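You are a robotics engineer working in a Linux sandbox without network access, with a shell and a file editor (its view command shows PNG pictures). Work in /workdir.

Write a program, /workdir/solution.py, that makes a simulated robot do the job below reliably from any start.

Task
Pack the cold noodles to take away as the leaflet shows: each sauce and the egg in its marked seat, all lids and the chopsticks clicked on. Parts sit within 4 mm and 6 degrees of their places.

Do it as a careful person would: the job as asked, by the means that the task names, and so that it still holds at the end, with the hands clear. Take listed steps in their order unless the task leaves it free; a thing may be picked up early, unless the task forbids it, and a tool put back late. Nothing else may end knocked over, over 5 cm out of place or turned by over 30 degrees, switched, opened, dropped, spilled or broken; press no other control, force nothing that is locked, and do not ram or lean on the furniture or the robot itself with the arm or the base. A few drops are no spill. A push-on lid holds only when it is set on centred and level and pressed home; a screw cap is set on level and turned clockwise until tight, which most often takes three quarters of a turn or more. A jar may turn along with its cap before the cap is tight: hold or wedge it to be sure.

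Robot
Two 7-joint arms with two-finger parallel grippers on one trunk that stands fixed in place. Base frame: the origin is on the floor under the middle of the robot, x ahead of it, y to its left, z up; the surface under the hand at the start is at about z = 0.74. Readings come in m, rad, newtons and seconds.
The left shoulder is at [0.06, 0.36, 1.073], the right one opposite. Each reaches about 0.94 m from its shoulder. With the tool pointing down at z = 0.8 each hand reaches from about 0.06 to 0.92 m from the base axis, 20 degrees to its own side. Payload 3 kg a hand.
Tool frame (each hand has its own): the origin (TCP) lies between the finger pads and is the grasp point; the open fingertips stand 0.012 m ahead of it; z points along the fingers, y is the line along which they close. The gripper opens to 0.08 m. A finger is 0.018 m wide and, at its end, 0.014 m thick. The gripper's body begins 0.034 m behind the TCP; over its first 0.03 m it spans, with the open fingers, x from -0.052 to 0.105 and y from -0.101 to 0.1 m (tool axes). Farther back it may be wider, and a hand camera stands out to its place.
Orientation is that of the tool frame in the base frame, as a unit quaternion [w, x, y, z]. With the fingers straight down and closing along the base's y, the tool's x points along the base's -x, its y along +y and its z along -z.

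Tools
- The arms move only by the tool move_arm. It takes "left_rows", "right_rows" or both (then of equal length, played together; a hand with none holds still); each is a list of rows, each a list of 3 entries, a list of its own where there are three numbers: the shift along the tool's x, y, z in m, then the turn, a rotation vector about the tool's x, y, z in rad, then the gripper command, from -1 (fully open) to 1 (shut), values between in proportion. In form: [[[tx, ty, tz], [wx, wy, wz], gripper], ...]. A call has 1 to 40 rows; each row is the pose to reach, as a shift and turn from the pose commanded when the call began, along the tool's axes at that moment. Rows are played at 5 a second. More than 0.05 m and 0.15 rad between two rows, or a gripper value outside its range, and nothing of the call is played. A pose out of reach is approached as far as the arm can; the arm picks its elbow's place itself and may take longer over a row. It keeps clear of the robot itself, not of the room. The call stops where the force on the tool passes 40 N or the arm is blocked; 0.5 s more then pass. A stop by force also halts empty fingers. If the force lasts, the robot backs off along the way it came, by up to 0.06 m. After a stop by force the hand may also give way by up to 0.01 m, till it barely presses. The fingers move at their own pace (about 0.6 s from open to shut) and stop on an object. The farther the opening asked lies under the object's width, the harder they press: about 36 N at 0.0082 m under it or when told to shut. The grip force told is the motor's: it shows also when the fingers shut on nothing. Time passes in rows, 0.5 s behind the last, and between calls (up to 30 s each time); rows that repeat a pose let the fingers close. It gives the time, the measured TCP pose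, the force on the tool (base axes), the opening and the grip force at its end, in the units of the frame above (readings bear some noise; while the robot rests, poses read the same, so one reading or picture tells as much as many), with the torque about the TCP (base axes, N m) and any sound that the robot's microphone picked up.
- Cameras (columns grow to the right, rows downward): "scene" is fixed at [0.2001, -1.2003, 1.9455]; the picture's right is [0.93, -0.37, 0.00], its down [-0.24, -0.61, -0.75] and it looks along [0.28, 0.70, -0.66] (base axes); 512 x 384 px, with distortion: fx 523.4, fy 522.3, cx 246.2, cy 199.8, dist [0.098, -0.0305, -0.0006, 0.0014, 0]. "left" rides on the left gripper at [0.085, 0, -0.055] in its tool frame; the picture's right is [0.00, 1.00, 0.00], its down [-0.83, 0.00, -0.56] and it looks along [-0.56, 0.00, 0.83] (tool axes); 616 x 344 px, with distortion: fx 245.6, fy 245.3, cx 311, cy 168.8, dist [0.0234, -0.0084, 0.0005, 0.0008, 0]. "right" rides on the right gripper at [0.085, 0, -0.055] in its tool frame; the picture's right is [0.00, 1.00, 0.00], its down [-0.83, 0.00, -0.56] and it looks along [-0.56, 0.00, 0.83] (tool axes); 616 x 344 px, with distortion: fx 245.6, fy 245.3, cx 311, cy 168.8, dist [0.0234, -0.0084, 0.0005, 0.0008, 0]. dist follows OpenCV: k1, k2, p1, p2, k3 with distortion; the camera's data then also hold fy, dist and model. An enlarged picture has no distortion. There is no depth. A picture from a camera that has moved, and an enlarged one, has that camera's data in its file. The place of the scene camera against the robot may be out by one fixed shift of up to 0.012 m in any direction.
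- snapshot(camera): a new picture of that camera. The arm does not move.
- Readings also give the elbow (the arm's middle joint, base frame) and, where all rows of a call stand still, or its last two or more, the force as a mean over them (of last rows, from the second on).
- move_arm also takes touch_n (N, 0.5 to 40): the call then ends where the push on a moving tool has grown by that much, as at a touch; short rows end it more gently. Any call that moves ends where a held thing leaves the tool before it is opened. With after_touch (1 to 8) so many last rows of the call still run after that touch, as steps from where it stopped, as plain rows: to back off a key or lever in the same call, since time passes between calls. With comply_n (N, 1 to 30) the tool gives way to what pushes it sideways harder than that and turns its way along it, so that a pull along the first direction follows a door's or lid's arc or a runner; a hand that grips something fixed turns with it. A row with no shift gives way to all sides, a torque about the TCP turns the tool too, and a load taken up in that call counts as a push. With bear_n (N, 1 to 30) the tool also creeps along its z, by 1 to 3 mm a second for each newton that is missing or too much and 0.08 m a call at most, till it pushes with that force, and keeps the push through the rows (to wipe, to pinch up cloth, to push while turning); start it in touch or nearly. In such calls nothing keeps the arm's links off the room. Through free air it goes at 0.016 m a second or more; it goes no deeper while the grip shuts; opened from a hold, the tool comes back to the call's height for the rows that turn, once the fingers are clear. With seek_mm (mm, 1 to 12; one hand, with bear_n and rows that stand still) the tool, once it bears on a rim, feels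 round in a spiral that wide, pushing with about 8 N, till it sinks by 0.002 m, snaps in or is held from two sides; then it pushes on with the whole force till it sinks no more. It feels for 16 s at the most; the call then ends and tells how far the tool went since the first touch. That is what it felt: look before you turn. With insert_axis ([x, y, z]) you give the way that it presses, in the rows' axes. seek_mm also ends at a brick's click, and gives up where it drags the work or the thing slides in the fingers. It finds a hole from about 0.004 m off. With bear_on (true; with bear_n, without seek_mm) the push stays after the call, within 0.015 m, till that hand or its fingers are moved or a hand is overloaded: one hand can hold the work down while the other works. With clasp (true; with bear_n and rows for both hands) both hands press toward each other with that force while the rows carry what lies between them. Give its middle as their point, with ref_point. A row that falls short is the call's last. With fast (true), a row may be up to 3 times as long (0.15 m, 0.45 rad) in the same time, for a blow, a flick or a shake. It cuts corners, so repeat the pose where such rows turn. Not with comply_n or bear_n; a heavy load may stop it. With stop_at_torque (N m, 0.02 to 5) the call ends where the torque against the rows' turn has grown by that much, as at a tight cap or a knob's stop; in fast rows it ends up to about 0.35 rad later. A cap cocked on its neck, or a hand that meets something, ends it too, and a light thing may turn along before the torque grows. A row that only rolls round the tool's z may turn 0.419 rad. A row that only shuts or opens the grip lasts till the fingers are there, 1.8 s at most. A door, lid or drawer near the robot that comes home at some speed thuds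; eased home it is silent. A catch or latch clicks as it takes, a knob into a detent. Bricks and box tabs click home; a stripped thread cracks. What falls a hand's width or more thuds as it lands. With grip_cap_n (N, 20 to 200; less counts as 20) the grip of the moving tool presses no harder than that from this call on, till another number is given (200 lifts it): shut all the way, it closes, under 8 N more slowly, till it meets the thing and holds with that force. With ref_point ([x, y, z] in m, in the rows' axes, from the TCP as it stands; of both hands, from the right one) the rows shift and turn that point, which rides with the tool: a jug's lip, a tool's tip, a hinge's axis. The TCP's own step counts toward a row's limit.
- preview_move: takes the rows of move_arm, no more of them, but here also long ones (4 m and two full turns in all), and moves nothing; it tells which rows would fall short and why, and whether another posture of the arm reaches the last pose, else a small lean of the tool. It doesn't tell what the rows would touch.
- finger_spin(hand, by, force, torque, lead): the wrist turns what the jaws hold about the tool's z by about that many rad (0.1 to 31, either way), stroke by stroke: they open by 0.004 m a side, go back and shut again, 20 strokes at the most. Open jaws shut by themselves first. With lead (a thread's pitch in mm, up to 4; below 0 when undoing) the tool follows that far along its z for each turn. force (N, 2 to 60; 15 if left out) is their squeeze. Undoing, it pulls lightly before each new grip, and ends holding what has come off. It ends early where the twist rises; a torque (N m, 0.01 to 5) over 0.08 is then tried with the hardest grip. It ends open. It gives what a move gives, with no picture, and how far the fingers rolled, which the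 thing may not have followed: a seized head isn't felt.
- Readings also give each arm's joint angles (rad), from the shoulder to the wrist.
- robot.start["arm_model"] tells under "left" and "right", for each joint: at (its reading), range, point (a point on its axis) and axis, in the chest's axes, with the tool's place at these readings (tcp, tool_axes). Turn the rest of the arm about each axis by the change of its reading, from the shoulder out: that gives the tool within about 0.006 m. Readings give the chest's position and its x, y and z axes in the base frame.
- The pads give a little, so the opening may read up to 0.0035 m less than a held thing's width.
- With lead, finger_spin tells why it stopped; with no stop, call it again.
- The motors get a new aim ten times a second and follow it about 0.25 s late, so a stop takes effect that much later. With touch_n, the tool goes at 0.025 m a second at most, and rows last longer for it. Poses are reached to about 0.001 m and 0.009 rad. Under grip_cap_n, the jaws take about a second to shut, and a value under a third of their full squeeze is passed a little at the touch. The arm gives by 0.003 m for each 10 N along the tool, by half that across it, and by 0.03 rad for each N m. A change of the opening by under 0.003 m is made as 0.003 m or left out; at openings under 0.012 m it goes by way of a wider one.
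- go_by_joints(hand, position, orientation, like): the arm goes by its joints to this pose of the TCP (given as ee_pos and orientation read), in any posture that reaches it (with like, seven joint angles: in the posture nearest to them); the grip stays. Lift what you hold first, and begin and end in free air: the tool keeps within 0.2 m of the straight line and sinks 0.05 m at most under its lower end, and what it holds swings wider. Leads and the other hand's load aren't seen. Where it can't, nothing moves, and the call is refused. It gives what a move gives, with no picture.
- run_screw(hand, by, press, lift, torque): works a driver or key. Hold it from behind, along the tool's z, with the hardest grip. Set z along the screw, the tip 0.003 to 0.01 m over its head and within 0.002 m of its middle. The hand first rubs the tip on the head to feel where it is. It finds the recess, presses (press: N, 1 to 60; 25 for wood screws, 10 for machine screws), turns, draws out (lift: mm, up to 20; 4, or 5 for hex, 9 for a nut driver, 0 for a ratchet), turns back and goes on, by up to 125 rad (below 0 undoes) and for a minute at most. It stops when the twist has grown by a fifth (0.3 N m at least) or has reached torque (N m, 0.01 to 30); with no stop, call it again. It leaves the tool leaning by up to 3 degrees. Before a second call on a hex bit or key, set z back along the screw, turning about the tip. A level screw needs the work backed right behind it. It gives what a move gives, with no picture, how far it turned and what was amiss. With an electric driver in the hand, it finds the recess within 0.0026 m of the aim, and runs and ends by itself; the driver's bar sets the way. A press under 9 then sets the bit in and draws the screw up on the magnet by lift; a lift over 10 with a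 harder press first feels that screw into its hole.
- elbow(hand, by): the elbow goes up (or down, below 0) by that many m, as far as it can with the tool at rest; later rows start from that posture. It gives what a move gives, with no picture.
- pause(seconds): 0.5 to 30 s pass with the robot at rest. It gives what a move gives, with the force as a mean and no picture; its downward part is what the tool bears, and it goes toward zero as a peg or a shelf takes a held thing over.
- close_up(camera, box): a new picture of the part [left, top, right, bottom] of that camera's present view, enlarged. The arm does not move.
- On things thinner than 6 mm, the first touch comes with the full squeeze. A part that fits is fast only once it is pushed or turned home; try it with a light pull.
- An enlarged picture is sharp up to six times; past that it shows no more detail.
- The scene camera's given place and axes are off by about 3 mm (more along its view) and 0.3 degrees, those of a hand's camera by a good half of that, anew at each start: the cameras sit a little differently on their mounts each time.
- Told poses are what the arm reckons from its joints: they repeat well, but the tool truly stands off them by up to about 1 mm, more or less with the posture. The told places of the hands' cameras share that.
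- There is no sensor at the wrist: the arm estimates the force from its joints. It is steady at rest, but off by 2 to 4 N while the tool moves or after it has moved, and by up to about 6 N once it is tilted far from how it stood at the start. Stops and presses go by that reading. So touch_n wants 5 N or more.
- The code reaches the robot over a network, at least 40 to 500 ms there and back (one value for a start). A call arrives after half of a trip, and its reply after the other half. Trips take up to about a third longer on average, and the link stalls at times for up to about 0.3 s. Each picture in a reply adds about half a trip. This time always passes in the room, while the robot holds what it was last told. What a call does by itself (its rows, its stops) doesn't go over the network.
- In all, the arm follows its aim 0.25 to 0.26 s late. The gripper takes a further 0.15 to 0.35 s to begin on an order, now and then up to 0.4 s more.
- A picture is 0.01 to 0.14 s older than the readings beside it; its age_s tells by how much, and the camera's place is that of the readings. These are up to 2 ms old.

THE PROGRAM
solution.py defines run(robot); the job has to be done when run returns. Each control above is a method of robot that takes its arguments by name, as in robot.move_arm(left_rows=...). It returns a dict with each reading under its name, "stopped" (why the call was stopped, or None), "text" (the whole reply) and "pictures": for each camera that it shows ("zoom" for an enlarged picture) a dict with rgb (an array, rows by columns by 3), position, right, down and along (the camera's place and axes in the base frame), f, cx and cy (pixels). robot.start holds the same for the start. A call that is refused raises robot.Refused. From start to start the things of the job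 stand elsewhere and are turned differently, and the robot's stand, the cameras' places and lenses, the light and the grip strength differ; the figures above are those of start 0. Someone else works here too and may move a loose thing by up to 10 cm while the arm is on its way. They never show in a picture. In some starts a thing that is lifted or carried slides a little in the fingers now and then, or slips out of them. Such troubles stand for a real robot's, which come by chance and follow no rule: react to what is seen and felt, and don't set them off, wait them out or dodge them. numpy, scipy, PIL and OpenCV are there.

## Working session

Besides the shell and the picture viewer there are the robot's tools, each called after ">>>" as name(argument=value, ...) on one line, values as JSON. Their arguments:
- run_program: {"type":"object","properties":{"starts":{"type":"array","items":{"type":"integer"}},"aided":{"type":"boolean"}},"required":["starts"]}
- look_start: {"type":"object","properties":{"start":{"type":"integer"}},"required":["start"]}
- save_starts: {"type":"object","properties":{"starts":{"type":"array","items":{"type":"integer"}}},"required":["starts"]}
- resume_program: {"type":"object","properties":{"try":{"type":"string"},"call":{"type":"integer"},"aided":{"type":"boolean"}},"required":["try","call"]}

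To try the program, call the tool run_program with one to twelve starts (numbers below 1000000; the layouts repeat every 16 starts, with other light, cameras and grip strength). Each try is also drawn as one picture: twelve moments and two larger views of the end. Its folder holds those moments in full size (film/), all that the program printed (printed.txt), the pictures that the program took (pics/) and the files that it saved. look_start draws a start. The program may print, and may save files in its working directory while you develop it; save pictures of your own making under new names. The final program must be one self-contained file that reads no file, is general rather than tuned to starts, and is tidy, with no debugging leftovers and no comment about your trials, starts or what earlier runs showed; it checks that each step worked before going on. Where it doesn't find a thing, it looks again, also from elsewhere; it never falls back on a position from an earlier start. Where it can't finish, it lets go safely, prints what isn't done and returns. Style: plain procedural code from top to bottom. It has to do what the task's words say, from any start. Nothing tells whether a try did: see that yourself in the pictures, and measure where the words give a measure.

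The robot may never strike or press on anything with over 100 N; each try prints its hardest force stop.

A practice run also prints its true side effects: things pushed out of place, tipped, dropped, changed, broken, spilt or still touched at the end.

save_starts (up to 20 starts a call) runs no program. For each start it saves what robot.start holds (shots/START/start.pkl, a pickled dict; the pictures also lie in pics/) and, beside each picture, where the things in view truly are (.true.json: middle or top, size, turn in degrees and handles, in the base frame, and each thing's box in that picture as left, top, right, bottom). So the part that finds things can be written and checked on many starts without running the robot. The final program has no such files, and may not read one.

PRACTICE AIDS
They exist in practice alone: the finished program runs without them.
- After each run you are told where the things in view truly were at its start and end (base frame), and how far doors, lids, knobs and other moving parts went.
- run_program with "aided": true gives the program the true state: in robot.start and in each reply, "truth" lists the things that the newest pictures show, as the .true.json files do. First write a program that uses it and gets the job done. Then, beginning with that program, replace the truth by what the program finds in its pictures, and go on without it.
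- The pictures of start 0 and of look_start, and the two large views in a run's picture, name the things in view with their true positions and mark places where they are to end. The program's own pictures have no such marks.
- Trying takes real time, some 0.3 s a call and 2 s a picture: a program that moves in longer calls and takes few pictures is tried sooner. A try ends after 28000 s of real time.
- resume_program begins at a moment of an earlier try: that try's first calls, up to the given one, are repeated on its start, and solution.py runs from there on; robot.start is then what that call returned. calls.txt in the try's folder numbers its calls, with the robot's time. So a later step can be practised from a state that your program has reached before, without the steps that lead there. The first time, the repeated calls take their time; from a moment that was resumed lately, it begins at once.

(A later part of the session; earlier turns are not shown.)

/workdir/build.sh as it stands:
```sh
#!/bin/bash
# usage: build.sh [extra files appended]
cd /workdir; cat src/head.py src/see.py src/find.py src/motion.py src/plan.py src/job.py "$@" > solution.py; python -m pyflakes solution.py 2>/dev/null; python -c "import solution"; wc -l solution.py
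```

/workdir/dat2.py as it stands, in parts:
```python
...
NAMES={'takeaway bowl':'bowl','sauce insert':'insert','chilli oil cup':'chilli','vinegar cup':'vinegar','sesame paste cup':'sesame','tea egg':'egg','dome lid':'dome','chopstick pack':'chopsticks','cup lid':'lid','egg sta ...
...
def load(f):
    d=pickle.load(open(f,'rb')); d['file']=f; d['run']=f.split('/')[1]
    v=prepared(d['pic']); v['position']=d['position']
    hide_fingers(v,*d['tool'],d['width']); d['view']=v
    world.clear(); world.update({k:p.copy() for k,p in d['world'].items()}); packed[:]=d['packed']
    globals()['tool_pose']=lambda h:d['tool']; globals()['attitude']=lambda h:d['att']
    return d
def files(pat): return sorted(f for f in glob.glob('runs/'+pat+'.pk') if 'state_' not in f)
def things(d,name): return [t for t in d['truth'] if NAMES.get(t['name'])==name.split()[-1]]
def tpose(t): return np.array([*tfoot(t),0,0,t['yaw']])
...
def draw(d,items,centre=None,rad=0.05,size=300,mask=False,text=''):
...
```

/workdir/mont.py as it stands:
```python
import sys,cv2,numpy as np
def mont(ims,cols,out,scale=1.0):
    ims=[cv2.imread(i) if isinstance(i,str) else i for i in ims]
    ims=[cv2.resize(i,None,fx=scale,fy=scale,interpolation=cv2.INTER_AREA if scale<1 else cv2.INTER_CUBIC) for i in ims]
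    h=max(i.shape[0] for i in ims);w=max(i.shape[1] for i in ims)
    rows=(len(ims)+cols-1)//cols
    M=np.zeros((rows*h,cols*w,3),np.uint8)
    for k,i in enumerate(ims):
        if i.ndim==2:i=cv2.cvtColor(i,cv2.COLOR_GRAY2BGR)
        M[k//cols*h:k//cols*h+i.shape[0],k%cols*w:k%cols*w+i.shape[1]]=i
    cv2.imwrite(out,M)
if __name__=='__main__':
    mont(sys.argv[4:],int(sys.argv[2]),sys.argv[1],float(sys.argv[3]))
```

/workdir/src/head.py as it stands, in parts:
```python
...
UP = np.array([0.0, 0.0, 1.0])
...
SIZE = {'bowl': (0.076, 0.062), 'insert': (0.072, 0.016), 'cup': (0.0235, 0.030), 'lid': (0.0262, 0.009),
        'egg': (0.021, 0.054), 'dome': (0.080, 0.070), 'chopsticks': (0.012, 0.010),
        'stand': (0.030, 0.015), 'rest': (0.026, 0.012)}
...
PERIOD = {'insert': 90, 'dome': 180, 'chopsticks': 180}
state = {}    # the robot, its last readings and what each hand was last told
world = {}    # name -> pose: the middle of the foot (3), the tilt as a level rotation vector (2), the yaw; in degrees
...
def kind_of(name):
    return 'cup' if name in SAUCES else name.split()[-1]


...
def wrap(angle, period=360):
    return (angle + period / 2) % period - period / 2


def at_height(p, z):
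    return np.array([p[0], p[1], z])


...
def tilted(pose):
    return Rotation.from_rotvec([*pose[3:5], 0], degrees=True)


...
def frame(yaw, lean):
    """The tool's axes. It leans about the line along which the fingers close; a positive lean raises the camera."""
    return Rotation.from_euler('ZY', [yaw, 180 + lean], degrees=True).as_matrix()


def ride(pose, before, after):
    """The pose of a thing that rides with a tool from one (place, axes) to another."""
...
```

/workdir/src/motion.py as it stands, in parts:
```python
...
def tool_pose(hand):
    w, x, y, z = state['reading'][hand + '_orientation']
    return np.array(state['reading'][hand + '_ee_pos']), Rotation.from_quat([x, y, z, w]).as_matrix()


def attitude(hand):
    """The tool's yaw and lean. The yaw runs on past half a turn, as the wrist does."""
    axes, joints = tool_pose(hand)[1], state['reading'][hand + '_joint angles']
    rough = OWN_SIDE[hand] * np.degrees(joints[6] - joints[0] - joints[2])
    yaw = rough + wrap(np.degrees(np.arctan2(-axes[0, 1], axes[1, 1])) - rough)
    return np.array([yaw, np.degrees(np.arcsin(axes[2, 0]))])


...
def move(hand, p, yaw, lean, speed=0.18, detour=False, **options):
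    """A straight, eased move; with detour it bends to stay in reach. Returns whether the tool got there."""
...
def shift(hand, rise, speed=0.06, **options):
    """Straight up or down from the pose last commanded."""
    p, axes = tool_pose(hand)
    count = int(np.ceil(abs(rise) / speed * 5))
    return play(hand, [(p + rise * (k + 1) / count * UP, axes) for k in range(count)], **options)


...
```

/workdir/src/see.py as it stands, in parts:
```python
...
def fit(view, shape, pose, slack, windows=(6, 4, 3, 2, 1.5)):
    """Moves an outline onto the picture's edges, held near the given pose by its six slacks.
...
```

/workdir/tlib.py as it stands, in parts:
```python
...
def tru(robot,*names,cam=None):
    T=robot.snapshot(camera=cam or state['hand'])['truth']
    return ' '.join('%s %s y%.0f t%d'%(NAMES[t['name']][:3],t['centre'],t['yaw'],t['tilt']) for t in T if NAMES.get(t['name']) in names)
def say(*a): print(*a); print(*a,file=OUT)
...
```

```bash
cd /workdir && cat > j1.py <<'E'
exec(open('dat2.py').read())
for f in files(sys.argv[1]+'/*'):
    d=pickle.load(open(f,'rb'))
    if int(f.split('/')[2][:3])<int(sys.argv[2]): continue
    print(f[-22:-3].split('/')[-1],d['name'],d['hand'],d['att'].round(0),[(NAMES[t['name']][:3],t['centre'],t['tilt']) for t in d['truth'] if t['tilt']>1 and t['name'] in NAMES])
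E
python j1.py 031_start42 14; sed -n '/=== PACK egg/,/=== PACK chop/p' runs/031_start42/log.txt | cut -c1-190
```

```text
014_pick_up sesame right [-94.  20.] []
015_pick_up sesame right [-94.  20.] []
016_set_down sesame right [178.  20.] []
017_sits_in_place sesame right [177.  20.] []
018_pick_up chilli lid left [-122.   20.] []
019_pick_up chilli lid left [-122.   20.] []
020_set_down chilli lid left [-134.   20.] []
021_sits_in_place chilli lid left [-140.   10.] []
022_pick_up vinegar lid left [-138.   25.] []
023_pick_up vinegar lid left [-138.   25.] []
024_set_down vinegar lid left [94. 25.] []
025_sits_in_place vinegar lid left [100.  25.] []
026_pick_up sesame lid right [114.  20.] []
027_pick_up sesame lid right [114.  20.] []
028_set_down sesame lid right [174.  20.] []
029_sits_in_place sesame lid right [190.  15.] []
030_pick_up egg right [138.   5.] []
031_pick_up egg right [138.   5.] []
032_set_down egg right [222.   5.] []
033_sits_in_place egg right [222.   5.] []
034_pick_up dome left [-165.   15.] []
035_pick_up dome left [-164.   15.] []
036_set_down dome left [-181.   15.] [('dom', [0.77, 0.059, 0.891], 15)]
037_sits_in_place dome left [-180.    5.] [('chi', [0.81, 0.089, 0.82], 49), ('vin', [0.809, 0.03, 0.82], 50), ('lid', [0.818, 0.095, 0.829], 49), ('lid', [0.817, 0.023, 0.829], 50)]
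038_pick_up chopsticks right [-102.   20.] [('chi', [0.81, 0.088, 0.82], 48), ('vin', [0.809, 0.03, 0.82], 49), ('lid', [0.818, 0.095, 0.829], 48), ('lid', [0.817, 0.023, 0.829], 49)]
039_pick_up chopsticks right [-102.   20.] [('chi', [0.81, 0.088, 0.82], 48), ('vin', [0.809, 0.03, 0.82], 49), ('lid', [0.818, 0.095, 0.829], 48), ('lid', [0.817, 0.023, 0.829], 49)]
040_set_down chopsticks right [-90.  20.] [('chi', [0.81, 0.089, 0.82], 48), ('vin', [0.809, 0.03, 0.82], 49), ('lid', [0.818, 0.095, 0.829], 48), ('lid', [0.817, 0.023, 0.829], 49)]
041_sits_in_place chopsticks left [-180.   -0.] [('chi', [0.81, 0.089, 0.82], 47), ('vin', [0.81, 0.03, 0.82], 49), ('lid', [0.818, 0.095, 0.829], 47), ('lid', [0.817, 0.023, 0.829], 49)]
=== PACK egg call 163
 grasp egg {'cost': 1.02, 'hand': 'right', 'take': [138, 5], 'put': [222, 5], 'offset': 0, 'wide': 0.06}
 look 30 pick_up right call 167 t 303.3
  locate egg [ 0.8006 -0.1435  0.7437  0.      0.      0.    ] err [ 0.6 -0.5 -0.3] dyaw 0.0 tilt 0/0
   move True call 168 off [0.2 0.1 0. ] [0.1 0.1] F [-1.3, -0.6, -0.3]
 look 31 pick_up right call 169 t 305.2
  locate egg [ 0.8012 -0.1444  0.7441  0.      0.      0.    ] err [ 1.2 -1.4  0.1] dyaw 0.0 tilt 0/0
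   move True call 170 off [ 0.  -0.5  0.3] [-0.4  0. ] F [-2.7, -1.8, 0.1]
   fingers 0.0370 0.039 11.8
  pick_up egg True call 171
 look 32 set_down right call 174 t 315.8
  in_fingers egg change [ 0.  -0.1  0.   0.   0.  -0. ] err [ 1.6  1.7 -0.1] dyaw 0.0 tilt 0/0 w 0.039 12.1
  locate insert [  0.7797   0.0608   0.7918   0.       0.     -90.4381] err [ 0.7  0.8 -0.2] dyaw 0.6 tilt 0/0
   move True call 177 off [ 0.2 -0.1  1.1] [0.1 0.2] F [-2.5, -0.6, 3.2]
   fingers 0.0480 0.0482 0.1
  set_down egg True call 179
 look 33 sits_in_place right call 180 t 325.2
  locate egg [0.7506 0.0305 0.7963 0.     0.     0.    ] err [1.6 0.5 0.3] dyaw 0.0 tilt 0/0
  sits egg True [ 0.8 -0.8  0.3  0.   0.   0. ]
=== PACK dome call 180
 grasp dome {'cost': 0.81, 'hand': 'left', 'take': [-165.06, 15.0], 'put': [-180.44, 15.0], 'offset': 0.02, 'wide': 0.05}
 look 34 pick_up left call 186 t 344.2
  locate dome [  0.8715   0.2977   0.74     0.       0.     105.8353] err [0.5 0.7 0. ] dyaw 0.8 tilt 0/0
   move True call 187 off [-0.4 -0.2 -0.8] [-0.2 -0. ] F [-0.4, 0.4, 0.8]
 look 35 pick_up left call 188 t 346.2
  locate dome [  0.8714   0.2973   0.74     0.       0.     105.3097] err [0.4 0.3 0. ] dyaw 0.3 tilt 0/0
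   move True call 189 off [0.4 0.4 0.3] [ 0.3 -0. ] F [1.0, 1.7, -0.2]
   fingers 0.0230 0.0314 23.3
  pick_up dome True call 190
 look 36 set_down left call 193 t 356.1
  in_fingers dome change [0. 0. 0. 0. 0. 0.] err [ 8.4  0.1 10. ] dyaw -0.1 tilt 0/15 w 0.031 22.0
  locate bowl [0.7785 0.0601 0.74   0.     0.     0.    ] err [0.5 0.1 0. ] dyaw 0.0 tilt 0/0
   >> call 196 361.8 stopped in row 6 (left hand): the force on the tool changed by as much as was asked; the commanded pose now lies on the row's line, as far along as the tool got
   move False call 196 off [-0.5 -0.2  7.9] [ 0.2 -0. ] F [0.8, 0.4, 0.2]
   fingers 0.0450 0.045 0.0
  set_down dome True call 198
 press dome ['left', np.float64(-180.43814171281372), 5]
 look 37 sits_in_place left call 200 t 366.6
  locate dome [ 0.7789  0.0604  0.7948  0.      0.     89.8933] err [-0.1  0.4 -2.2] dyaw -0.1 tilt 0/0
  sits dome True [ 0.4  0.3 -2.2  0.   0.   0.3]
   fingers 0.0450 0.045 0.1
   move True call 202 off [-0.5 -0.2 -0.2] [-0.  -0.2] F [-0.4, 0.5, 0.4]
   push [0.7845 0.0602 0.8694] [0.9, -1.0, 0.3] False
   push [0.7844 0.0599 0.8674] [0.4, 0.7, 2.6] False
   push [0.7846 0.0598 0.8671] [-2.2, 1.8, 8.8] False
   push [0.7848 0.0598 0.8669] [-3.0, 1.3, 14.2] False
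   >> call 207 377.6 heard: snap
   push [0.7842 0.0599 0.8659] [-6.0, 5.3, 20.4] True
  press_home dome True call 208
=== PACK chopsticks call 208
```

```bash
cd /workdir && cat > j2.py <<'E'
exec(open('dat2.py').read())
ims=[]
for f in files('031_start42/036*')+files('031_start37/*set_down')[-2:-1]:
    d=load(f); v=d['view']; name='dome'; t=things(d,name)[0]; print(t,world[name],d['tool'][0],d['att'])
    p,(yaw,lean)=d['tool'][0],d['att']
    for swing in (0,-7,7,-14,14,-21,21):
      for drop in (0,.003,.006):
        g=ride(world[name],(p,frame(yaw,lean)),(p-drop*UP,frame(yaw,lean+swing)))
        s,q=fit(v,'dome',g,(.002,.002,.002,2,2,.3))
        c=q[:3]+tilted(q).apply(.035*UP)
        if s>.15: print(swing,drop,'%.2f'%s,q[3:5].round(1),((c-t['centre'])*1000).round(1),np.linalg.norm(q[:3]-world[name][:3]).round(4))
    g=ride(world[name],(p,frame(yaw,lean)),(p,frame(yaw,lean+(0 if '37' in f else -15))))
    ims.append(draw(d,[('dome',world[name],(0,0,255))],mask=False)); ims.append(draw(d,[('dome',g,(0,255,0))] if '42' in f else []))
cv2.imwrite('v/a.png',np.vstack([np.hstack(ims[0:2]),np.hstack(ims[2:4])]))
E
python j2.py
```

```text
{'name': 'dome lid', 'centre': [0.77, 0.059, 0.891], 'size': [0.161, 0.161, 0.07], 'yaw': -91.0, 'tilt': 15, 'foot_top_z': [0.834, 0.947]} [ 0.7784  0.0591  0.866  -0.2818 -0.0868 88.9238] [0.7636 0.0601 0.9398] [-180.7269   15.0619]
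-7 0 0.16 [-0.1  5.5] [2.4 0.1 8. ] 0.0096
-14 0.003 0.26 [-0.9 13. ] [-1.5  0.4  0.7] 0.0197
-14 0.006 0.35 [-1.1 14.1] [-0.9  0.  -0.6] 0.0203
{'name': 'dome lid', 'centre': [0.743, 0.064, 0.901], 'size': [0.161, 0.161, 0.07], 'yaw': -90.0, 'tilt': 0, 'foot_top_z': [0.866, 0.936]} [ 0.7435  0.064   0.8655 -0.0217  0.1296 90.5466] [0.7283 0.0642 0.9392] [-179.7878   14.9316]
0 0 0.51 [0.3 1. ] [ 0.5  0.7 -0.1] 0.0011
0 0.003 0.30 [1.1 0.2] [ 0.3 -0.  -2. ] 0.0017
0 0.006 0.30 [ 0.4 -1. ] [-0.2  0.  -5.4] 0.0049
-7 0 0.16 [0.2 6.9] [-4.4 -0.2 -2. ] 0.0092
7 0.006 0.16 [-0.1 -7.4] [ 4.7 -0.2 -5.1] 0.0097
-14 0.003 0.16 [-0.5 12.6] [-9.9  0.4 -5.5] 0.0185
14 0.006 0.17 [ -0.4 -11.4] [ 9.5  0.7 -0.6] 0.0159
-21 0.003 0.17 [-0.6 19.6] [-15.    1.   -5.8] 0.0274
```

View /workdir/v/a.png

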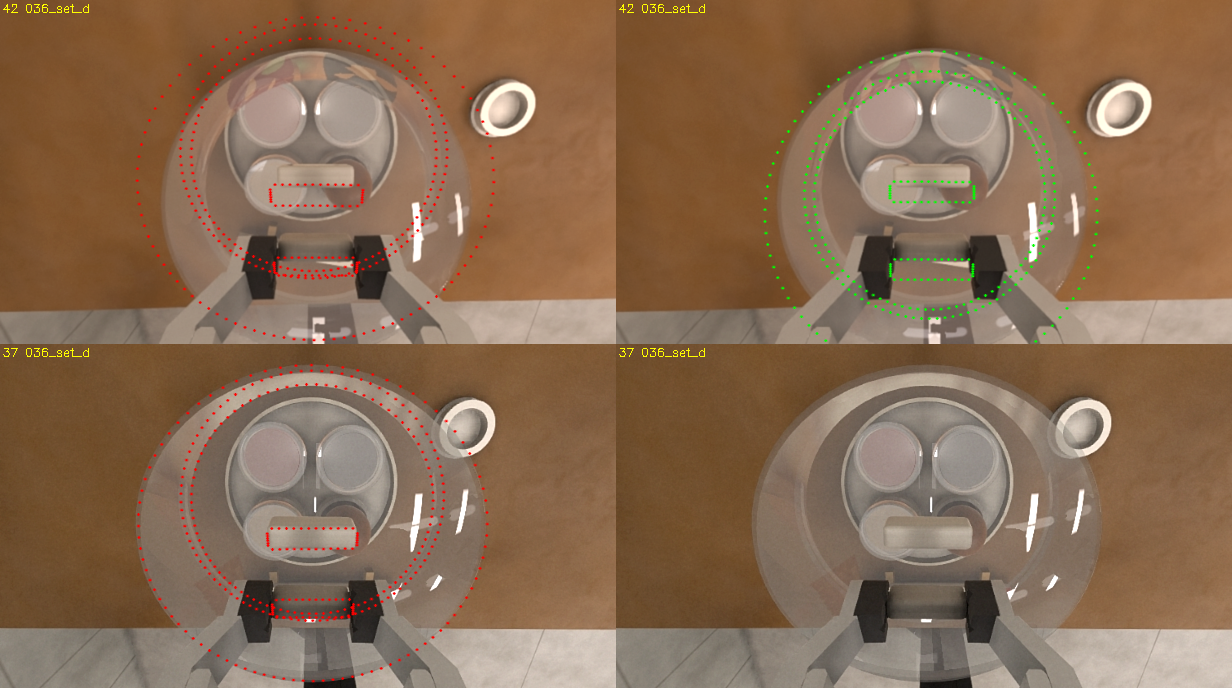

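```bash
cd /workdir && cat > j3.py <<'E'
exec(open('dat2.py').read())
import collections
C=collections.Counter()
for f in files('026_start*/*set_down')+files('03[1-9]_start*/*set_down'):
    d=pickle.load(open(f,'rb')); name=d['name']; kind=kind_of(name); w=d['world'][name]
    T=[t for t in d['truth'] if NAMES.get(t['name'])==kind]
    if not T: print('notruth',f); continue
    c=w[:3]+tilted(w).apply(UP*SIZE[kind][1]/2); t=min(T,key=lambda t:np.linalg.norm(t['centre']-c)); e=d['tool'][1].T@(t['centre']-c)*1000
    C[kind]+=1
    if t['tilt']>2 or np.linalg.norm(e)>3.2: print(f[5:20],name,'lean',d['att'][1].round(),'tool-frame shift',e.round(1),'tilt',t['tilt'],'dyaw %.0f'%wrap(t['yaw']-w[5],180) if kind in PERIOD else '','w',d['width'])
print(C)
E
python j3.py | grep -v "026_start2[02].*chop"; grep -h "in_fingers" runs/015*/printed.txt runs/022*/log.txt | head -3; sed -n '/=== PACK chop/,$p' runs/031_start45/log.txt | cut -c1-170 | head -48
```

```text
notruth runs/026_start20/008_set_down.pk
notruth runs/026_start20/012_set_down.pk
notruth runs/026_start20/016_set_down.pk
notruth runs/026_start22/008_set_down.pk
notruth runs/026_start22/012_set_down.pk
notruth runs/026_start22/016_set_down.pk
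026_start22/032 egg lean 30.0 tool-frame shift [ 1.6  0.  -3.1] tilt 0  w 0.0394
026_start24/017 insert lean 5.0 tool-frame shift [-1.4 -0.1  3.7] tilt 1 dyaw -0 w 0.0436
notruth runs/026_start24/045_set_down.pk
notruth runs/026_start24/049_set_down.pk
notruth runs/026_start24/053_set_down.pk
notruth runs/026_start25/008_set_down.pk
notruth runs/026_start25/012_set_down.pk
notruth runs/026_start25/016_set_down.pk
notruth runs/026_start26/008_set_down.pk
notruth runs/026_start26/012_set_down.pk
notruth runs/026_start26/016_set_down.pk
026_start26/020 chilli lid lean 20.0 tool-frame shift [-1.4 -0.6  1.6] tilt 4  w 0.0506
notruth runs/026_start27/008_set_down.pk
notruth runs/026_start27/012_set_down.pk
notruth runs/026_start27/016_set_down.pk
notruth runs/026_start28/008_set_down.pk
notruth runs/026_start28/012_set_down.pk
notruth runs/026_start28/016_set_down.pk
026_start28/031 egg lean 5.0 tool-frame shift [-0.9  0.2  1.3] tilt 4  w 0.0388
notruth runs/026_start29/008_set_down.pk
notruth runs/026_start29/012_set_down.pk
notruth runs/026_start29/016_set_down.pk
notruth runs/026_start30/008_set_down.pk
notruth runs/026_start30/012_set_down.pk
notruth runs/026_start30/016_set_down.pk
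notruth runs/026_start31/008_set_down.pk
notruth runs/026_start31/012_set_down.pk
notruth runs/026_start31/016_set_down.pk
026_start31/033 egg lean 5.0 tool-frame shift [-1.8  1.1  0.7] tilt 3  w 0.0387
notruth runs/031_start32/008_set_down.pk
notruth runs/031_start32/012_set_down.pk
notruth runs/031_start32/016_set_down.pk
notruth runs/031_start33/008_set_down.pk
notruth runs/031_start33/012_set_down.pk
notruth runs/031_start33/016_set_down.pk
notruth runs/031_start34/008_set_down.pk
notruth runs/031_start34/012_set_down.pk
notruth runs/031_start34/016_set_down.pk
notruth runs/031_start35/010_set_down.pk
notruth runs/031_start35/014_set_down.pk
notruth runs/031_start35/018_set_down.pk
notruth runs/031_start36/008_set_down.pk
notruth runs/031_start36/012_set_down.pk
notruth runs/031_start36/016_set_down.pk
031_start36/045 chopsticks lean 20.0 tool-frame shift [-3.9 -1.3 -0.4] tilt 0 dyaw 0 w 0.0176
notruth runs/031_start37/008_set_down.pk
notruth runs/031_start37/012_set_down.pk
notruth runs/031_start37/016_set_down.pk
notruth runs/031_start38/008_set_down.pk
notruth runs/031_start38/014_set_down.pk
notruth runs/031_start38/018_set_down.pk
notruth runs/031_start39/008_set_down.pk
notruth runs/031_start39/012_set_down.pk
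notruth runs/031_start39/016_set_down.pk
notruth runs/031_start40/008_set_down.pk
notruth runs/031_start40/012_set_down.pk
notruth runs/031_start40/016_set_down.pk
031_start41/005 insert lean 20.0 tool-frame shift [-5.6  0.1  4.7] tilt 7 dyaw 0 w 0.04
notruth runs/031_start41/009_set_down.pk
notruth runs/031_start41/013_set_down.pk
notruth runs/031_start41/020_set_down.pk
notruth runs/031_start42/008_set_down.pk
notruth runs/031_start42/012_set_down.pk
notruth runs/031_start42/016_set_down.pk
031_start42/036 dome lean 15.0 tool-frame shift [-10.7   0.3   7.5] tilt 15 dyaw 0 w 0.031
notruth runs/031_start45/008_set_down.pk
notruth runs/031_start45/012_set_down.pk
notruth runs/031_start45/016_set_down.pk
031_start45/041 chopsticks lean 20.0 tool-frame shift [ 3.  -0.8 -3.7] tilt 0 dyaw 0 w 0.0172
031_start45/044 chopsticks lean 20.0 tool-frame shift [ 3.4 -0.1 -4. ] tilt 0 dyaw -0 w 0.0172
031_start45/047 chopsticks lean 20.0 tool-frame shift [ 3.5 -0.1 -3.9] tilt 1 dyaw -0 w 0.0172
Counter({'lid': 66, 'insert': 40, 'chopsticks': 32, 'egg': 24, 'dome': 21})
=== PACK chopsticks call 207
 grasp chopsticks {'cost': 2.22, 'hand': 'left', 'take': [-121.37, -5.0], 'put': [-89.86, -5.0], 'offset': 0.03, 'wide': 0.04}
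 look 36 pick_up left call 211 t 360.7
  locate chopsticks [ 0.618   0.0471  0.752   0.2416 -0.0988 58.5158] err [1.  1.1 0. ] dyaw -0.5 tilt 0/0
   move True call 212 off [ 0.3 -0.6 -0.3] [ 0.4 -0.1] F [-1.2, 0.5, -0.1]
 look 37 pick_up left call 213 t 362.2
  locate chopsticks [ 0.6187  0.0485  0.752   0.1498 -0.1933 58.5507] err [1.7 2.5 0. ] dyaw -0.4 tilt 0/0
   move True call 214 off [-0.   0.3  0.2] [0.3 0.1] F [0.5, -0.8, -1.0]
   fingers 0.0120 0.0174 39.3
  pick_up chopsticks True call 215
 look 38 set_down left call 218 t 371.6
  in_fingers chopsticks change [ 0.1 -0.6  0.  -0.3  0.  -1. ] err [-0.1  2.4  0.3] dyaw -1.4 tilt 0/1 w 0.0174 39.1
  locate dome [ 0.7873  0.034   0.7947  0.      0.     90.1365] err [ 0.3  0.  -1.3] dyaw 0.1 tilt 0/0
   move True call 221 off [-0.  -0.1 -0.4] [ 0.4 -0.1] F [-0.2, -0.8, -0.8]
   fingers 0.0300 0.0304 0.1
  set_down chopsticks True call 223
 press chopsticks ['left', np.float64(-179.86348130449792), 0]
   fingers 0.0400 0.0404 0.0
   move True call 226 off [-0.1 -0.1  0.5] [-0. -0.] F [-0.3, -0.2, 0.1]
   push [0.7867 0.0341 0.8845] [0.5, 0.0, 1.0] False
   push [0.7866 0.0342 0.8801] [1.5, 0.1, -0.2] False
   push [0.7874 0.0338 0.8767] [1.6, 1.1, -0.3] False
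   push [0.7877 0.0338 0.8757] [0.4, 1.3, 3.8] False
   push [0.788  0.0338 0.8755] [1.1, 1.6, 9.6] False
   push [0.7884 0.0339 0.8752] [-0.5, 2.0, 14.9] False
   push [0.7889 0.0339 0.8751] [-0.5, 1.1, 20.8] False
   push [0.789  0.0339 0.8751] [-2.6, 2.0, 26.3] False
   push [0.7893 0.0336 0.875 ] [-5.9, 3.1, 32.5] False
  press_home chopsticks False call 236
NOTE press_home(chopsticks)@236
 grasp chopsticks {'cost': 0.74, 'hand': 'left', 'take': [90.14, 20.0], 'put': [90.14, 20.0], 'offset': 0.03, 'wide': 0.03}
 look 39 pick_up left call 241 t 412.0
  locate chopsticks [ 0.7879  0.0314  0.8534 -0.7915 -0.0171 91.7603] err [ 0.9  0.4 -0.6] dyaw -0.2 tilt 1/0
   move True call 242 off [-0.4 -0.4  0.4] [-0.2 -0. ] F [-2.4, -0.1, -2.1]
 look 40 pick_up left call 243 t 413.7
  locate chopsticks [ 0.787   0.0334  0.8495  0.6567 -0.0041 91.6396] err [-0.   2.4 -4.5] dyaw -0.4 tilt 1/0
   move True call 244 off [0.2 0.4 3. ] [ 0.  -0.1] F [-3.8, -1.4, 1.2]
   fingers 0.0120 0.0174 40.0
  pick_up chopsticks True call 245
 look 41 set_down left call 248 t 420.7
  in_fingers chopsticks change [-0.2  0.5  0.   0.9 -0.1  0.6] err [-1.   2.1 -4.5] dyaw 0.4 tilt 2/0 w 0.0172 40.1
  locate dome [ 0.7879  0.0335  0.7957  0.      0.     90.14  ] err [-0.1 -0.5 -0.3] dyaw 0.1 tilt 0/0
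   move True call 251 off [ 0.2  0.1 -0. ] [-0.2 -0. ] F [-0.9, -1.0, -2.2]
   fingers 0.0300 0.0302 0.1
  set_down chopsticks True call 253
 press chopsticks ['left', np.float64(0.1400248331898979), 0]
   fingers 0.0400 0.0402 0.0
   move True call 256 off [0.1 0.  0. ] [-0.   0.1] F [0.0, -0.2, -0.4]
```

```bash
cd /workdir && cat > j4.py <<'E'
exec(open('dat2.py').read())
ims=[]
for f in [files('031_start45/%03d*'%k)[0] for k in (36,37,38,40)]:
    d=load(f); v=d['view']; t=things(d,'chopsticks')[0]
    ims.append(draw(d,[('chopsticks',tpose(t),(0,255,0))],mask=False))
cv2.imwrite('v/a.png',np.vstack([np.hstack(ims[0:2]),np.hstack(ims[2:4])]))
print(t)
E
python j4.py; for s in 32 33 34 36 39; do echo == $s; sed -n '/=== PACK chop/,$p' runs/031_start$s/log.txt | grep -E "grasp|locate|in_fingers|heard|pick_up chop|press" | cut -c1-150; done
```

```text
{'name': 'chopstick pack', 'centre': [0.787, 0.031, 0.859], 'size': [0.19, 0.02, 0.01], 'yaw': -88.0, 'tilt': 0, 'foot_top_z': [0.854, 0.864]}
== 32
 grasp chopsticks {'cost': 1.33, 'hand': 'right', 'take': [-105.41, 25.0], 'put': [-90.09, 25.0], 'offset': 0.04, 'wide': 0.04}
  locate chopsticks [ 0.5932  0.0572  0.752   0.2605 -0.0926 74.1651] err [0.2 0.2 0. ] dyaw -0.8 tilt 0/0
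  locate chopsticks [ 0.596   0.066   0.752  -0.367   0.0473 74.6826] err [3. 9. 0.] dyaw -0.3 tilt 0/0
  pick_up chopsticks False call 211
 grasp chopsticks {'cost': 1.33, 'hand': 'right', 'take': [-105.38, 25.0], 'put': [-90.09, 25.0], 'offset': 0.04, 'wide': 0.04}
  locate chopsticks [ 0.5932  0.0573  0.752   0.3834 -0.0642 74.2366] err [0.2 0.3 0. ] dyaw -0.8 tilt 0/0
  locate chopsticks [ 0.5941  0.0584  0.752   0.7312 -0.1008 74.795 ] err [1.1 1.4 0. ] dyaw -0.2 tilt 1/0
  pick_up chopsticks True call 221
  in_fingers chopsticks change [-0.1 -0.7  0.  -0.4 -0.1 -0.1] err [ 0.2  0.1 -0.7] dyaw -0.6 tilt 0/1 w 0.0188 25.3
  locate dome [ 0.7529  0.0515  0.7954  0.      0.     89.906 ] err [ 1.9  0.5 -1.6] dyaw 0.9 tilt 0/0
 press chopsticks ['left', np.float64(-180.09399950712262), 0]
   >> call 237 411.6 heard: snap
  press_home chopsticks True call 238
  locate dome [ 0.7526  0.0516  0.7959  0.      0.     89.8919] err [ 0.6  0.6 -1.1] dyaw 0.9 tilt 0/0
  locate chopsticks [ 0.7525  0.0515  0.855  -0.3262  0.2344 90.8271] err [ 0.5  0.5 -1. ] dyaw -0.2 tilt 0/0
== 33
 grasp chopsticks {'cost': 0.83, 'hand': 'left', 'take': [98.58, 25.0], 'put': [89.64, 25.0], 'offset': 0.03, 'wide': 0.04}
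  locate chopsticks [ 0.5843  0.0648  0.752   0.742   0.0195 98.2334] err [-0.7 -0.2  0. ] dyaw -0.8 tilt 1/0
  locate chopsticks [ 0.584   0.0654  0.752  -0.0174 -0.0083 98.5171] err [-1.   0.4  0. ] dyaw -0.5 tilt 0/0
  pick_up chopsticks True call 215
  in_fingers chopsticks change [ 0.2  0.  -0.  -0.   0.   0. ] err [-1.1  0.5 -0.5] dyaw 0.3 tilt 0/0 w 0.0186 27.5
  locate dome [ 0.7606  0.0611  0.7971  0.      0.     89.6353] err [-0.4  0.1  0.1] dyaw 0.6 tilt 0/0
 press chopsticks ['left', np.float64(-0.3647017423812713), 0]
  press_home chopsticks False call 235
NOTE press_home(chopsticks)@235
 grasp chopsticks {'cost': 0.72, 'hand': 'left', 'take': [89.64, 20.0], 'put': [89.64, 20.0], 'offset': 0.03, 'wide': 0.03}
  locate chopsticks [ 0.7612  0.0582  0.8544 -0.2564 -0.0492 89.5544] err [-0.8  0.2 -0.6] dyaw 0.6 tilt 0/0
  locate chopsticks [ 0.7614  0.0582  0.8548 -0.2318  0.0098 89.2688] err [-0.6  0.2 -0.2] dyaw 0.3 tilt 0/0
  pick_up chopsticks True call 243
  in_fingers chopsticks change [ 0.   0.2 -0.   0.5  0.1  0.2] err [0.3 0.1 0. ] dyaw 0.4 tilt 0/0 w 0.0188 27.1
  locate dome [ 0.7613  0.0606  0.7979  0.      0.     89.6353] err [ 0.3 -0.4  0.9] dyaw -0.4 tilt 0/0
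 press chopsticks ['left', np.float64(-0.36470324736171733), 0]
   >> call 257 504.4 heard: snap
  press_home chopsticks True call 258
  locate dome [ 0.7614  0.0614  0.7972  0.      0.     89.6345] err [0.4 0.4 0.2] dyaw -0.4 tilt 0/0
  locate chopsticks [ 0.7611  0.06    0.8554  0.0081  0.0719 89.9919] err [ 0.1 -0.  -0.6] dyaw -0.0 tilt 0/0
== 34
 grasp chopsticks {'cost': 0.72, 'hand': 'left', 'take': [87.79, 20.0], 'put': [90.15, 20.0], 'offset': 0.03, 'wide': 0.04}
  locate chopsticks [ 0.5711  0.0625  0.752   0.3861 -0.     87.991 ] err [ 0.1 -0.5  0. ] dyaw -0.0 tilt 0/0
  locate chopsticks [ 0.5714  0.0505  0.752   0.5329  0.0452 87.8705] err [  0.4 -12.5   0. ] dyaw -0.1 tilt 1/0
  pick_up chopsticks False call 220
 grasp chopsticks {'cost': 0.72, 'hand': 'left', 'take': [87.66, 20.0], 'put': [90.15, 20.0], 'offset': 0.03, 'wide': 0.04}
  locate chopsticks [ 0.5722  0.0626  0.752   0.2924 -0.0076 87.5733] err [ 1.2 -0.4  0. ] dyaw -0.4 tilt 0/0
  locate chopsticks [ 0.5716  0.0613  0.752   0.0129 -0.0352 87.9143] err [ 0.6 -1.7  0. ] dyaw -0.1 tilt 0/0
  pick_up chopsticks True call 230
  in_fingers chopsticks change [ 0.5  0.4  0.   0.5 -0.  -0.6] err [ 0.2 -0.9  0.2] dyaw -0.2 tilt 1/1 w 0.0186 27.5
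  locate dome [ 0.7912  0.0535  0.7962  0.      0.     90.1515] err [ 1.2 -0.5 -0.8] dyaw 0.2 tilt 0/0
 press chopsticks ['left', np.float64(0.1514748099354506), 0]
   >> call 244 419.1 heard: snap
  press_home chopsticks True call 245
  locate dome [ 0.7906  0.0539  0.7967  0.      0.     90.1529] err [-0.4 -0.1 -0.3] dyaw 0.2 tilt 0/0
  locate chopsticks [ 0.7906  0.0537  0.8552 -0.0019  0.0555 90.113 ] err [-0.4  0.7 -0.8] dyaw 0.1 tilt 0/0
== 36
 grasp chopsticks {'cost': 0.75, 'hand': 'left', 'take': [94.31, 20.0], 'put': [90.12, 20.0], 'offset': 0.03, 'wide': 0.04}
  locate chopsticks [ 0.606   0.0549  0.752   0.9434  0.1031 93.9645] err [-1.  -1.1  0. ] dyaw -0.0 tilt 1/0
  locate chopsticks [ 0.6077  0.0427  0.752   0.4862 -0.0235 94.0408] err [  0.7 -13.3   0. ] dyaw 0.0 tilt 0/0
  pick_up chopsticks False call 230
 grasp chopsticks {'cost': 0.75, 'hand': 'left', 'take': [94.17, 20.0], 'put': [90.12, 20.0], 'offset': 0.03, 'wide': 0.04}
  locate chopsticks [ 0.6066  0.0552  0.752   0.582   0.0512 94.4526] err [-0.4 -0.8  0. ] dyaw 0.5 tilt 1/0
  locate chopsticks [ 0.6065  0.0531  0.752  -0.21   -0.0058 94.1354] err [-0.5 -2.9  0. ] dyaw 0.1 tilt 0/0
  pick_up chopsticks True call 240
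  in_fingers chopsticks change [ 0.1  0.5 -3.9  5.5 -0.  -0.3] err [-1.1 -3.3 -2.9] dyaw -0.4 tilt 5/0 w 0.0176 27.3
  locate dome [ 0.7898  0.0336  0.7958  0.      0.     90.1198] err [-1.2 -0.4 -1.2] dyaw -0.9 tilt 0/0
 press chopsticks ['left', np.float64(0.11976757424383777), 0]
   >> call 260 462.6 heard: snap
  press_home chopsticks True call 260
  locate dome [ 0.7914  0.0333  0.7964  0.      0.     90.124 ] err [-0.6 -0.7 -0.6] dyaw -0.9 tilt 0/0
  locate chopsticks [ 0.7908  0.0347  0.8543 -0.2687  0.1606 90.8811] err [-1.2 -0.3 -0.7] dyaw -0.1 tilt 0/0
== 39
 grasp chopsticks {'cost': 0.76, 'hand': 'left', 'take': [99.23, 25.0], 'put': [89.96, 25.0], 'offset': 0.03, 'wide': 0.04}
  locate chopsticks [ 0.5977  0.0559  0.752  -0.1634  0.0548 98.9282] err [ 0.7 -0.1  0. ] dyaw -0.1 tilt 0/0
  locate chopsticks [ 0.5971  0.0563  0.752  -0.7429 -0.1033 99.347 ] err [0.1 0.3 0. ] dyaw 0.3 tilt 1/0
  pick_up chopsticks True call 217
  in_fingers chopsticks change [ 0.1  0.  -0.   0.1 -0.  -0.1] err [-0.4  0.1 -0.3] dyaw -0.0 tilt 1/0 w 0.0186 29.0
  locate dome [ 0.7875  0.0429  0.7956  0.      0.     89.96  ] err [ 1.5 -0.1 -1.4] dyaw 1.0 tilt 0/0
 press chopsticks ['left', np.float64(-0.04002014993943703), 0]
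  press_home chopsticks False call 237
NOTE press_home(chopsticks)@237
 grasp chopsticks {'cost': 0.73, 'hand': 'left', 'take': [89.96, 20.0], 'put': [89.96, 20.0], 'offset': 0.03, 'wide': 0.03}
  locate chopsticks [ 0.7874  0.0412  0.8548 -0.326  -0.0714 89.8934] err [ 0.4 -0.8 -0.2] dyaw -0.1 tilt 0/0
  locate chopsticks [ 0.7872  0.0412  0.8545 -0.145  -0.0461 89.9126] err [ 0.2 -0.8 -0.5] dyaw -0.1 tilt 0/0
  pick_up chopsticks True call 245
  in_fingers chopsticks change [ 0.1  0.3 -0.   0.4 -0.  -0. ] err [-0.2 -0.  -0.8] dyaw -0.1 tilt 0/0 w 0.0186 28.6
  locate dome [ 0.7884  0.0432  0.7961  0.      0.     89.96  ] err [ 1.4  0.2 -0.9] dyaw 1.0 tilt 0/0
 press chopsticks ['left', np.float64(-0.040018760712371204), 0]
   >> call 259 524.2 heard: snap
  press_home chopsticks True call 260
  locate dome [ 0.7879  0.0427  0.7968  0.      0.     89.9559] err [-0.1 -0.3 -0.2] dyaw 1.0 tilt 0/0
  locate chopsticks [ 0.7877  0.0422  0.8551  0.0384 -0.0606 90.0478] err [-0.3 -0.8 -0.9] dyaw 0.0 tilt 0/0
```

View /workdir/v/a.png

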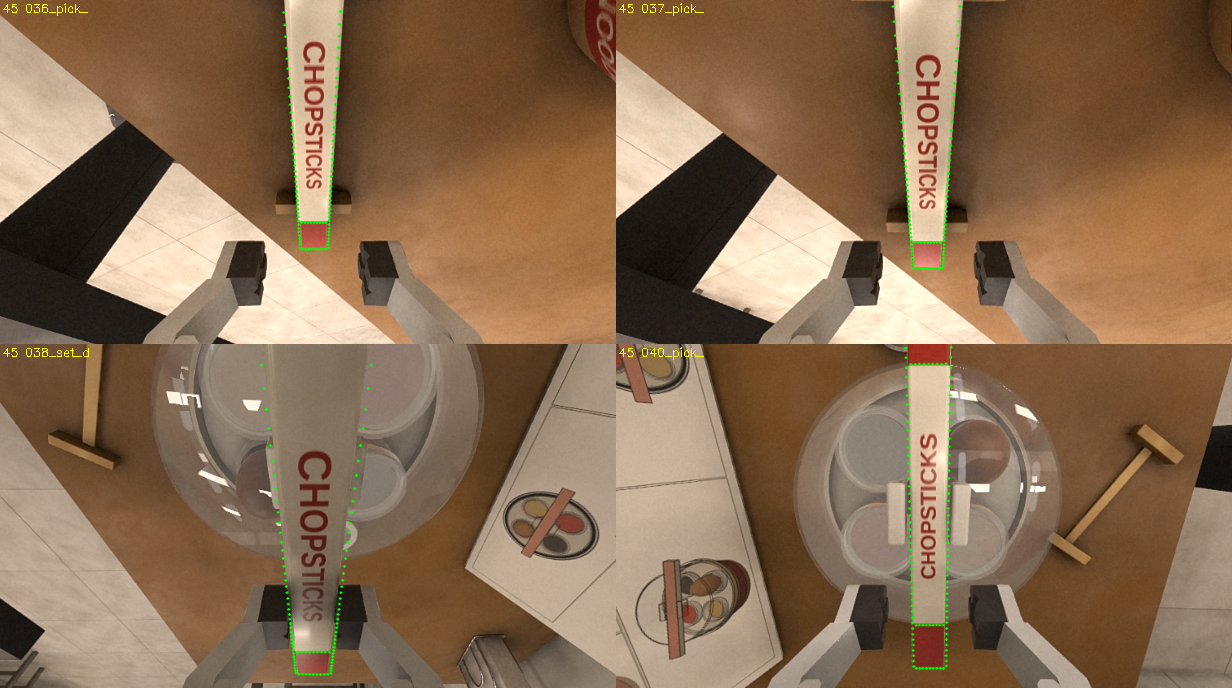

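```bash
cd /workdir && for s in 33 39 37 38 40 41 42; do echo == $s; sed -n '/=== PACK chop/,$p' runs/031_start$s/log.txt | sed -n '/in_fingers/,/press_home/p' | sed '/press_home/q' | grep -vE "fingers 0|look|set_down" | cut -c1-120; done
```

```text
== 33
  in_fingers chopsticks change [ 0.2  0.  -0.  -0.   0.   0. ] err [-1.1  0.5 -0.5] dyaw 0.3 tilt 0/0 w 0.0186 27.5
  locate dome [ 0.7606  0.0611  0.7971  0.      0.     89.6353] err [-0.4  0.1  0.1] dyaw 0.6 tilt 0/0
   move True call 221 off [ 0.3 -0.4  3.1] [-0.1  0.6] F [0.0, -0.3, 7.4]
 press chopsticks ['left', np.float64(-0.3647017423812713), 0]
   move True call 226 off [-0.3  1.1 -0.2] [ 0.  -0.1] F [0.2, -1.3, 1.3]
   push [0.7603 0.0622 0.8834] [0.3, -0.5, 2.0] False
   push [0.7604 0.0621 0.8828] [-1.3, -0.1, 5.4] False
   push [0.7602 0.0618 0.8774] [0.3, -0.2, 3.7] False
   push [0.7608 0.0615 0.8773] [-1.2, 0.4, 9.5] False
   push [0.7609 0.0613 0.8771] [-2.3, 0.8, 15.5] False
   push [0.761 0.061 0.877] [-4.6, 1.8, 21.9] False
   push [0.7613 0.0606 0.8767] [-7.6, 1.6, 28.2] False
   push [0.7616 0.0602 0.8766] [-10.7, 2.9, 34.6] False
  press_home chopsticks False call 235
== 39
  in_fingers chopsticks change [ 0.1  0.  -0.   0.1 -0.  -0.1] err [-0.4  0.1 -0.3] dyaw -0.0 tilt 1/0 w 0.0186 29.0
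  locate dome [ 0.7875  0.0429  0.7956  0.      0.     89.96  ] err [ 1.5 -0.1 -1.4] dyaw 1.0 tilt 0/0
   move True call 223 off [-0.6 -0.8  3. ] [-0.2  0.5] F [-1.8, 2.5, 5.8]
 press chopsticks ['left', np.float64(-0.04002014993943703), 0]
   move True call 228 off [ 0.2  0.1 -0.6] [-0.3 -0.3] F [0.9, 2.0, -0.2]
   push [0.7875 0.043  0.8835] [0.7, 1.6, 0.8] False
   push [0.7876 0.0429 0.883 ] [-0.2, 2.6, 5.5] False
   push [0.7877 0.0423 0.8778] [-0.2, 3.4, 4.1] False
   push [0.7883 0.0422 0.8774] [-1.2, 4.3, 9.6] False
   push [0.7885 0.0419 0.8773] [-3.4, 3.8, 14.0] False
   push [0.7887 0.0417 0.8772] [-6.7, 4.4, 19.4] False
   push [0.7887 0.0415 0.8771] [-6.0, 3.9, 24.5] False
   push [0.7889 0.041  0.877 ] [-8.4, 4.8, 30.7] False
  press_home chopsticks False call 237
== 37
  in_fingers chopsticks change [-0.5 -0.6 -0.   0.2 -0.2  0.3] err [-0.9  1.  -0.7] dyaw 0.1 tilt 1/0 w 0.0181 31.9
  locate dome [ 0.7423  0.0644  0.7953  0.      0.     89.8943] err [ 0.3  0.4 -1.7] dyaw 0.9 tilt 0/0
   move True call 223 off [-0.   0.9  1.3] [0.  0.7] F [-2.1, -0.5, 4.4]
 press chopsticks ['left', np.float64(-180.10568942548446), 0]
   move True call 230 off [-0.8 -0.2 -0.2] [-0.1 -0. ] F [-0.6, -0.4, 1.2]
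   push [0.7417 0.0643 0.8848] [-1.4, 0.4, 2.4] False
   push [0.7417 0.064  0.8822] [-2.9, -0.5, 6.1] False
   >> call 233 395.4 heard: snap
   push [0.7418 0.0637 0.8777] [-0.2, 0.0, 5.5] True
  press_home chopsticks True call 234
== 38
  in_fingers chopsticks change [ 0.3  0.4  0.   0.1 -0.  -0.3] err [-0.1  0.2  0.7] dyaw 0.2 tilt 0/0 w 0.0186 31.8
  locate dome [ 0.7324  0.0405  0.7976  0.      0.     89.4724] err [0.4 0.5 0.6] dyaw 0.5 tilt 0/0
   move True call 224 off [ 0.  -0.4  2. ] [-0.3  0.4] F [-0.6, -0.8, 3.3]
 press chopsticks ['left', np.float64(-0.5275650013925031), 0]
   move True call 229 off [-0.2  0.5  0.6] [ 0.1 -0. ] F [1.0, -0.5, -0.1]
   push [0.7323 0.0411 0.8851] [0.9, -0.5, 1.3] False
   push [0.7322 0.0407 0.8827] [-0.7, 0.1, 5.2] False
   push [0.7323 0.0405 0.881 ] [-1.8, 1.1, 8.9] False
   >> call 233 379.7 heard: snap
   push [0.7324 0.0403 0.8769] [-0.9, 0.1, 8.0] True
  press_home chopsticks True call 234
== 40
  in_fingers chopsticks change [ 0.  -0.8  0.  -0.1  0.1  0.1] err [-0.3 -0.1  0.8] dyaw 0.4 tilt 1/0 w 0.0186 32.0
  locate dome [ 0.7614  0.0442  0.7965  0.      0.     91.9749] err [ 0.4 -0.8  0.5] dyaw 2.0 tilt 0/0
   move True call 231 off [0.3 0.2 1.5] [-0.   0.5] F [0.6, 0.6, 3.5]
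 press chopsticks ['left', np.float64(-178.02513935613734), 0]
   move True call 238 off [-0.3  0.2 -0.4] [0.2 0. ] F [-0.6, -1.8, 0.6]
   push [0.7611 0.0445 0.8845] [-0.8, -1.4, 0.3] False
   push [0.7611 0.044  0.8823] [-1.9, -0.9, 4.8] False
   push [0.7613 0.0436 0.8802] [-2.9, 0.9, 7.2] False
   >> call 242 430.5 heard: snap
   push [0.7613 0.0435 0.8758] [-2.8, -0.5, 7.5] True
  press_home chopsticks True call 243
== 41
  in_fingers chopsticks change [-0.2  0.5  0.1 -0.1  0.1 -0.1] err [-0.4 -1.1  0.5] dyaw 0.4 tilt 1/0 w 0.0187 28.1
  locate dome [ 0.7749  0.0771  0.796   0.      0.     90.5093] err [-0.1  0.1 -1. ] dyaw 0.5 tilt 0/0
   move True call 239 off [0.2 0.5 3.2] [0.2 0.4] F [-0.4, -2.8, 6.3]
 press chopsticks ['left', np.float64(-179.49074530485512), 0]
   move True call 246 off [ 0.  -0.3  0.3] [-0.1 -0.2] F [0.8, 2.3, 2.2]
   push [0.7751 0.0768 0.8848] [1.3, 2.4, 3.3] False
   push [0.7754 0.0767 0.8825] [-0.3, 3.1, 5.9] False
   >> call 249 440.7 heard: snap
   push [0.7754 0.0763 0.8781] [-0.2, 2.3, 3.6] True
  press_home chopsticks True call 250
== 42
  in_fingers chopsticks change [-0.4 -0.7  0.  -0.1  0.  -0. ] err [-0.2  0.6  0.3] dyaw -0.2 tilt 0/0 w 0.0187 27.0
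  locate dome [ 0.7802  0.0605  0.795   0.      0.     89.8939] err [ 1.2  0.5 -1. ] dyaw -0.1 tilt 0/0
   move True call 225 off [-0.3  0.2  1. ] [-0.   0.4] F [-3.7, -0.7, 0.8]
 press chopsticks ['left', np.float64(-180.1060579768955), 0]
   move True call 232 off [ 0.4 -0.4 -0.3] [-0.2 -0.3] F [-0.6, 0.0, -0.5]
   push [0.7808 0.0605 0.8841] [-0.2, -0.2, 1.0] False
   push [0.7806 0.0601 0.8821] [-1.2, -0.6, 2.8] False
   push [0.7806 0.0598 0.8799] [-1.7, -0.2, 6.4] False
   >> call 236 437.3 heard: snap
   push [0.7806 0.0603 0.8753] [-2.0, 1.8, 4.1] True
  press_home chopsticks True call 237
```

```bash
cd /workdir && sed -n '218,237p' runs/031_start33/calls.txt | cut -c1-150; cat > tx.py <<'E'
def _test(robot):
    state.update(robot=robot,reading=robot.start,held=None,hand='left',snapped=False,opening={'left':.04,'right':.04}); h='left'
    say(tru(robot,'chopsticks','dome'),tool_pose(h)[0])
    p=tool_pose(h)[0]
    move(h,at_height(p,.888),*attitude(h),0.04)
    for k in range(12):
        shift(h,-0.002,0.01); r=state['reading']
        say(tool_pose(h)[0],r[h+'_contact_force'],r.get('heard'),r['stopped'],tru(robot,'chopsticks'))
        if r[h+'_contact_force'][2]>18: break
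    shift(h,0.03); say(state['reading'].get('heard'),tru(robot,'chopsticks','dome'))
E
./build.sh dev.py tlib.py tx.py
```

```text
218 433.2 s snapshot
219 434.7 s move_arm
220 436.3 s move_arm
221 438.4 s move_arm
222 440.9 s move_arm
223 442.5 s move_arm
224 447.0 s move_arm
225 449.1 s move_arm
226 451.7 s move_arm
227 453.0 s move_arm
228 454.3 s move_arm
229 455.5 s move_arm
230 456.8 s move_arm
231 458.1 s move_arm
232 459.3 s move_arm
233 460.6 s move_arm
234 461.9 s move_arm
235 463.8 s move_arm
236 465.7 s move_arm
237 470.1 s move_arm
1039 solution.py
```

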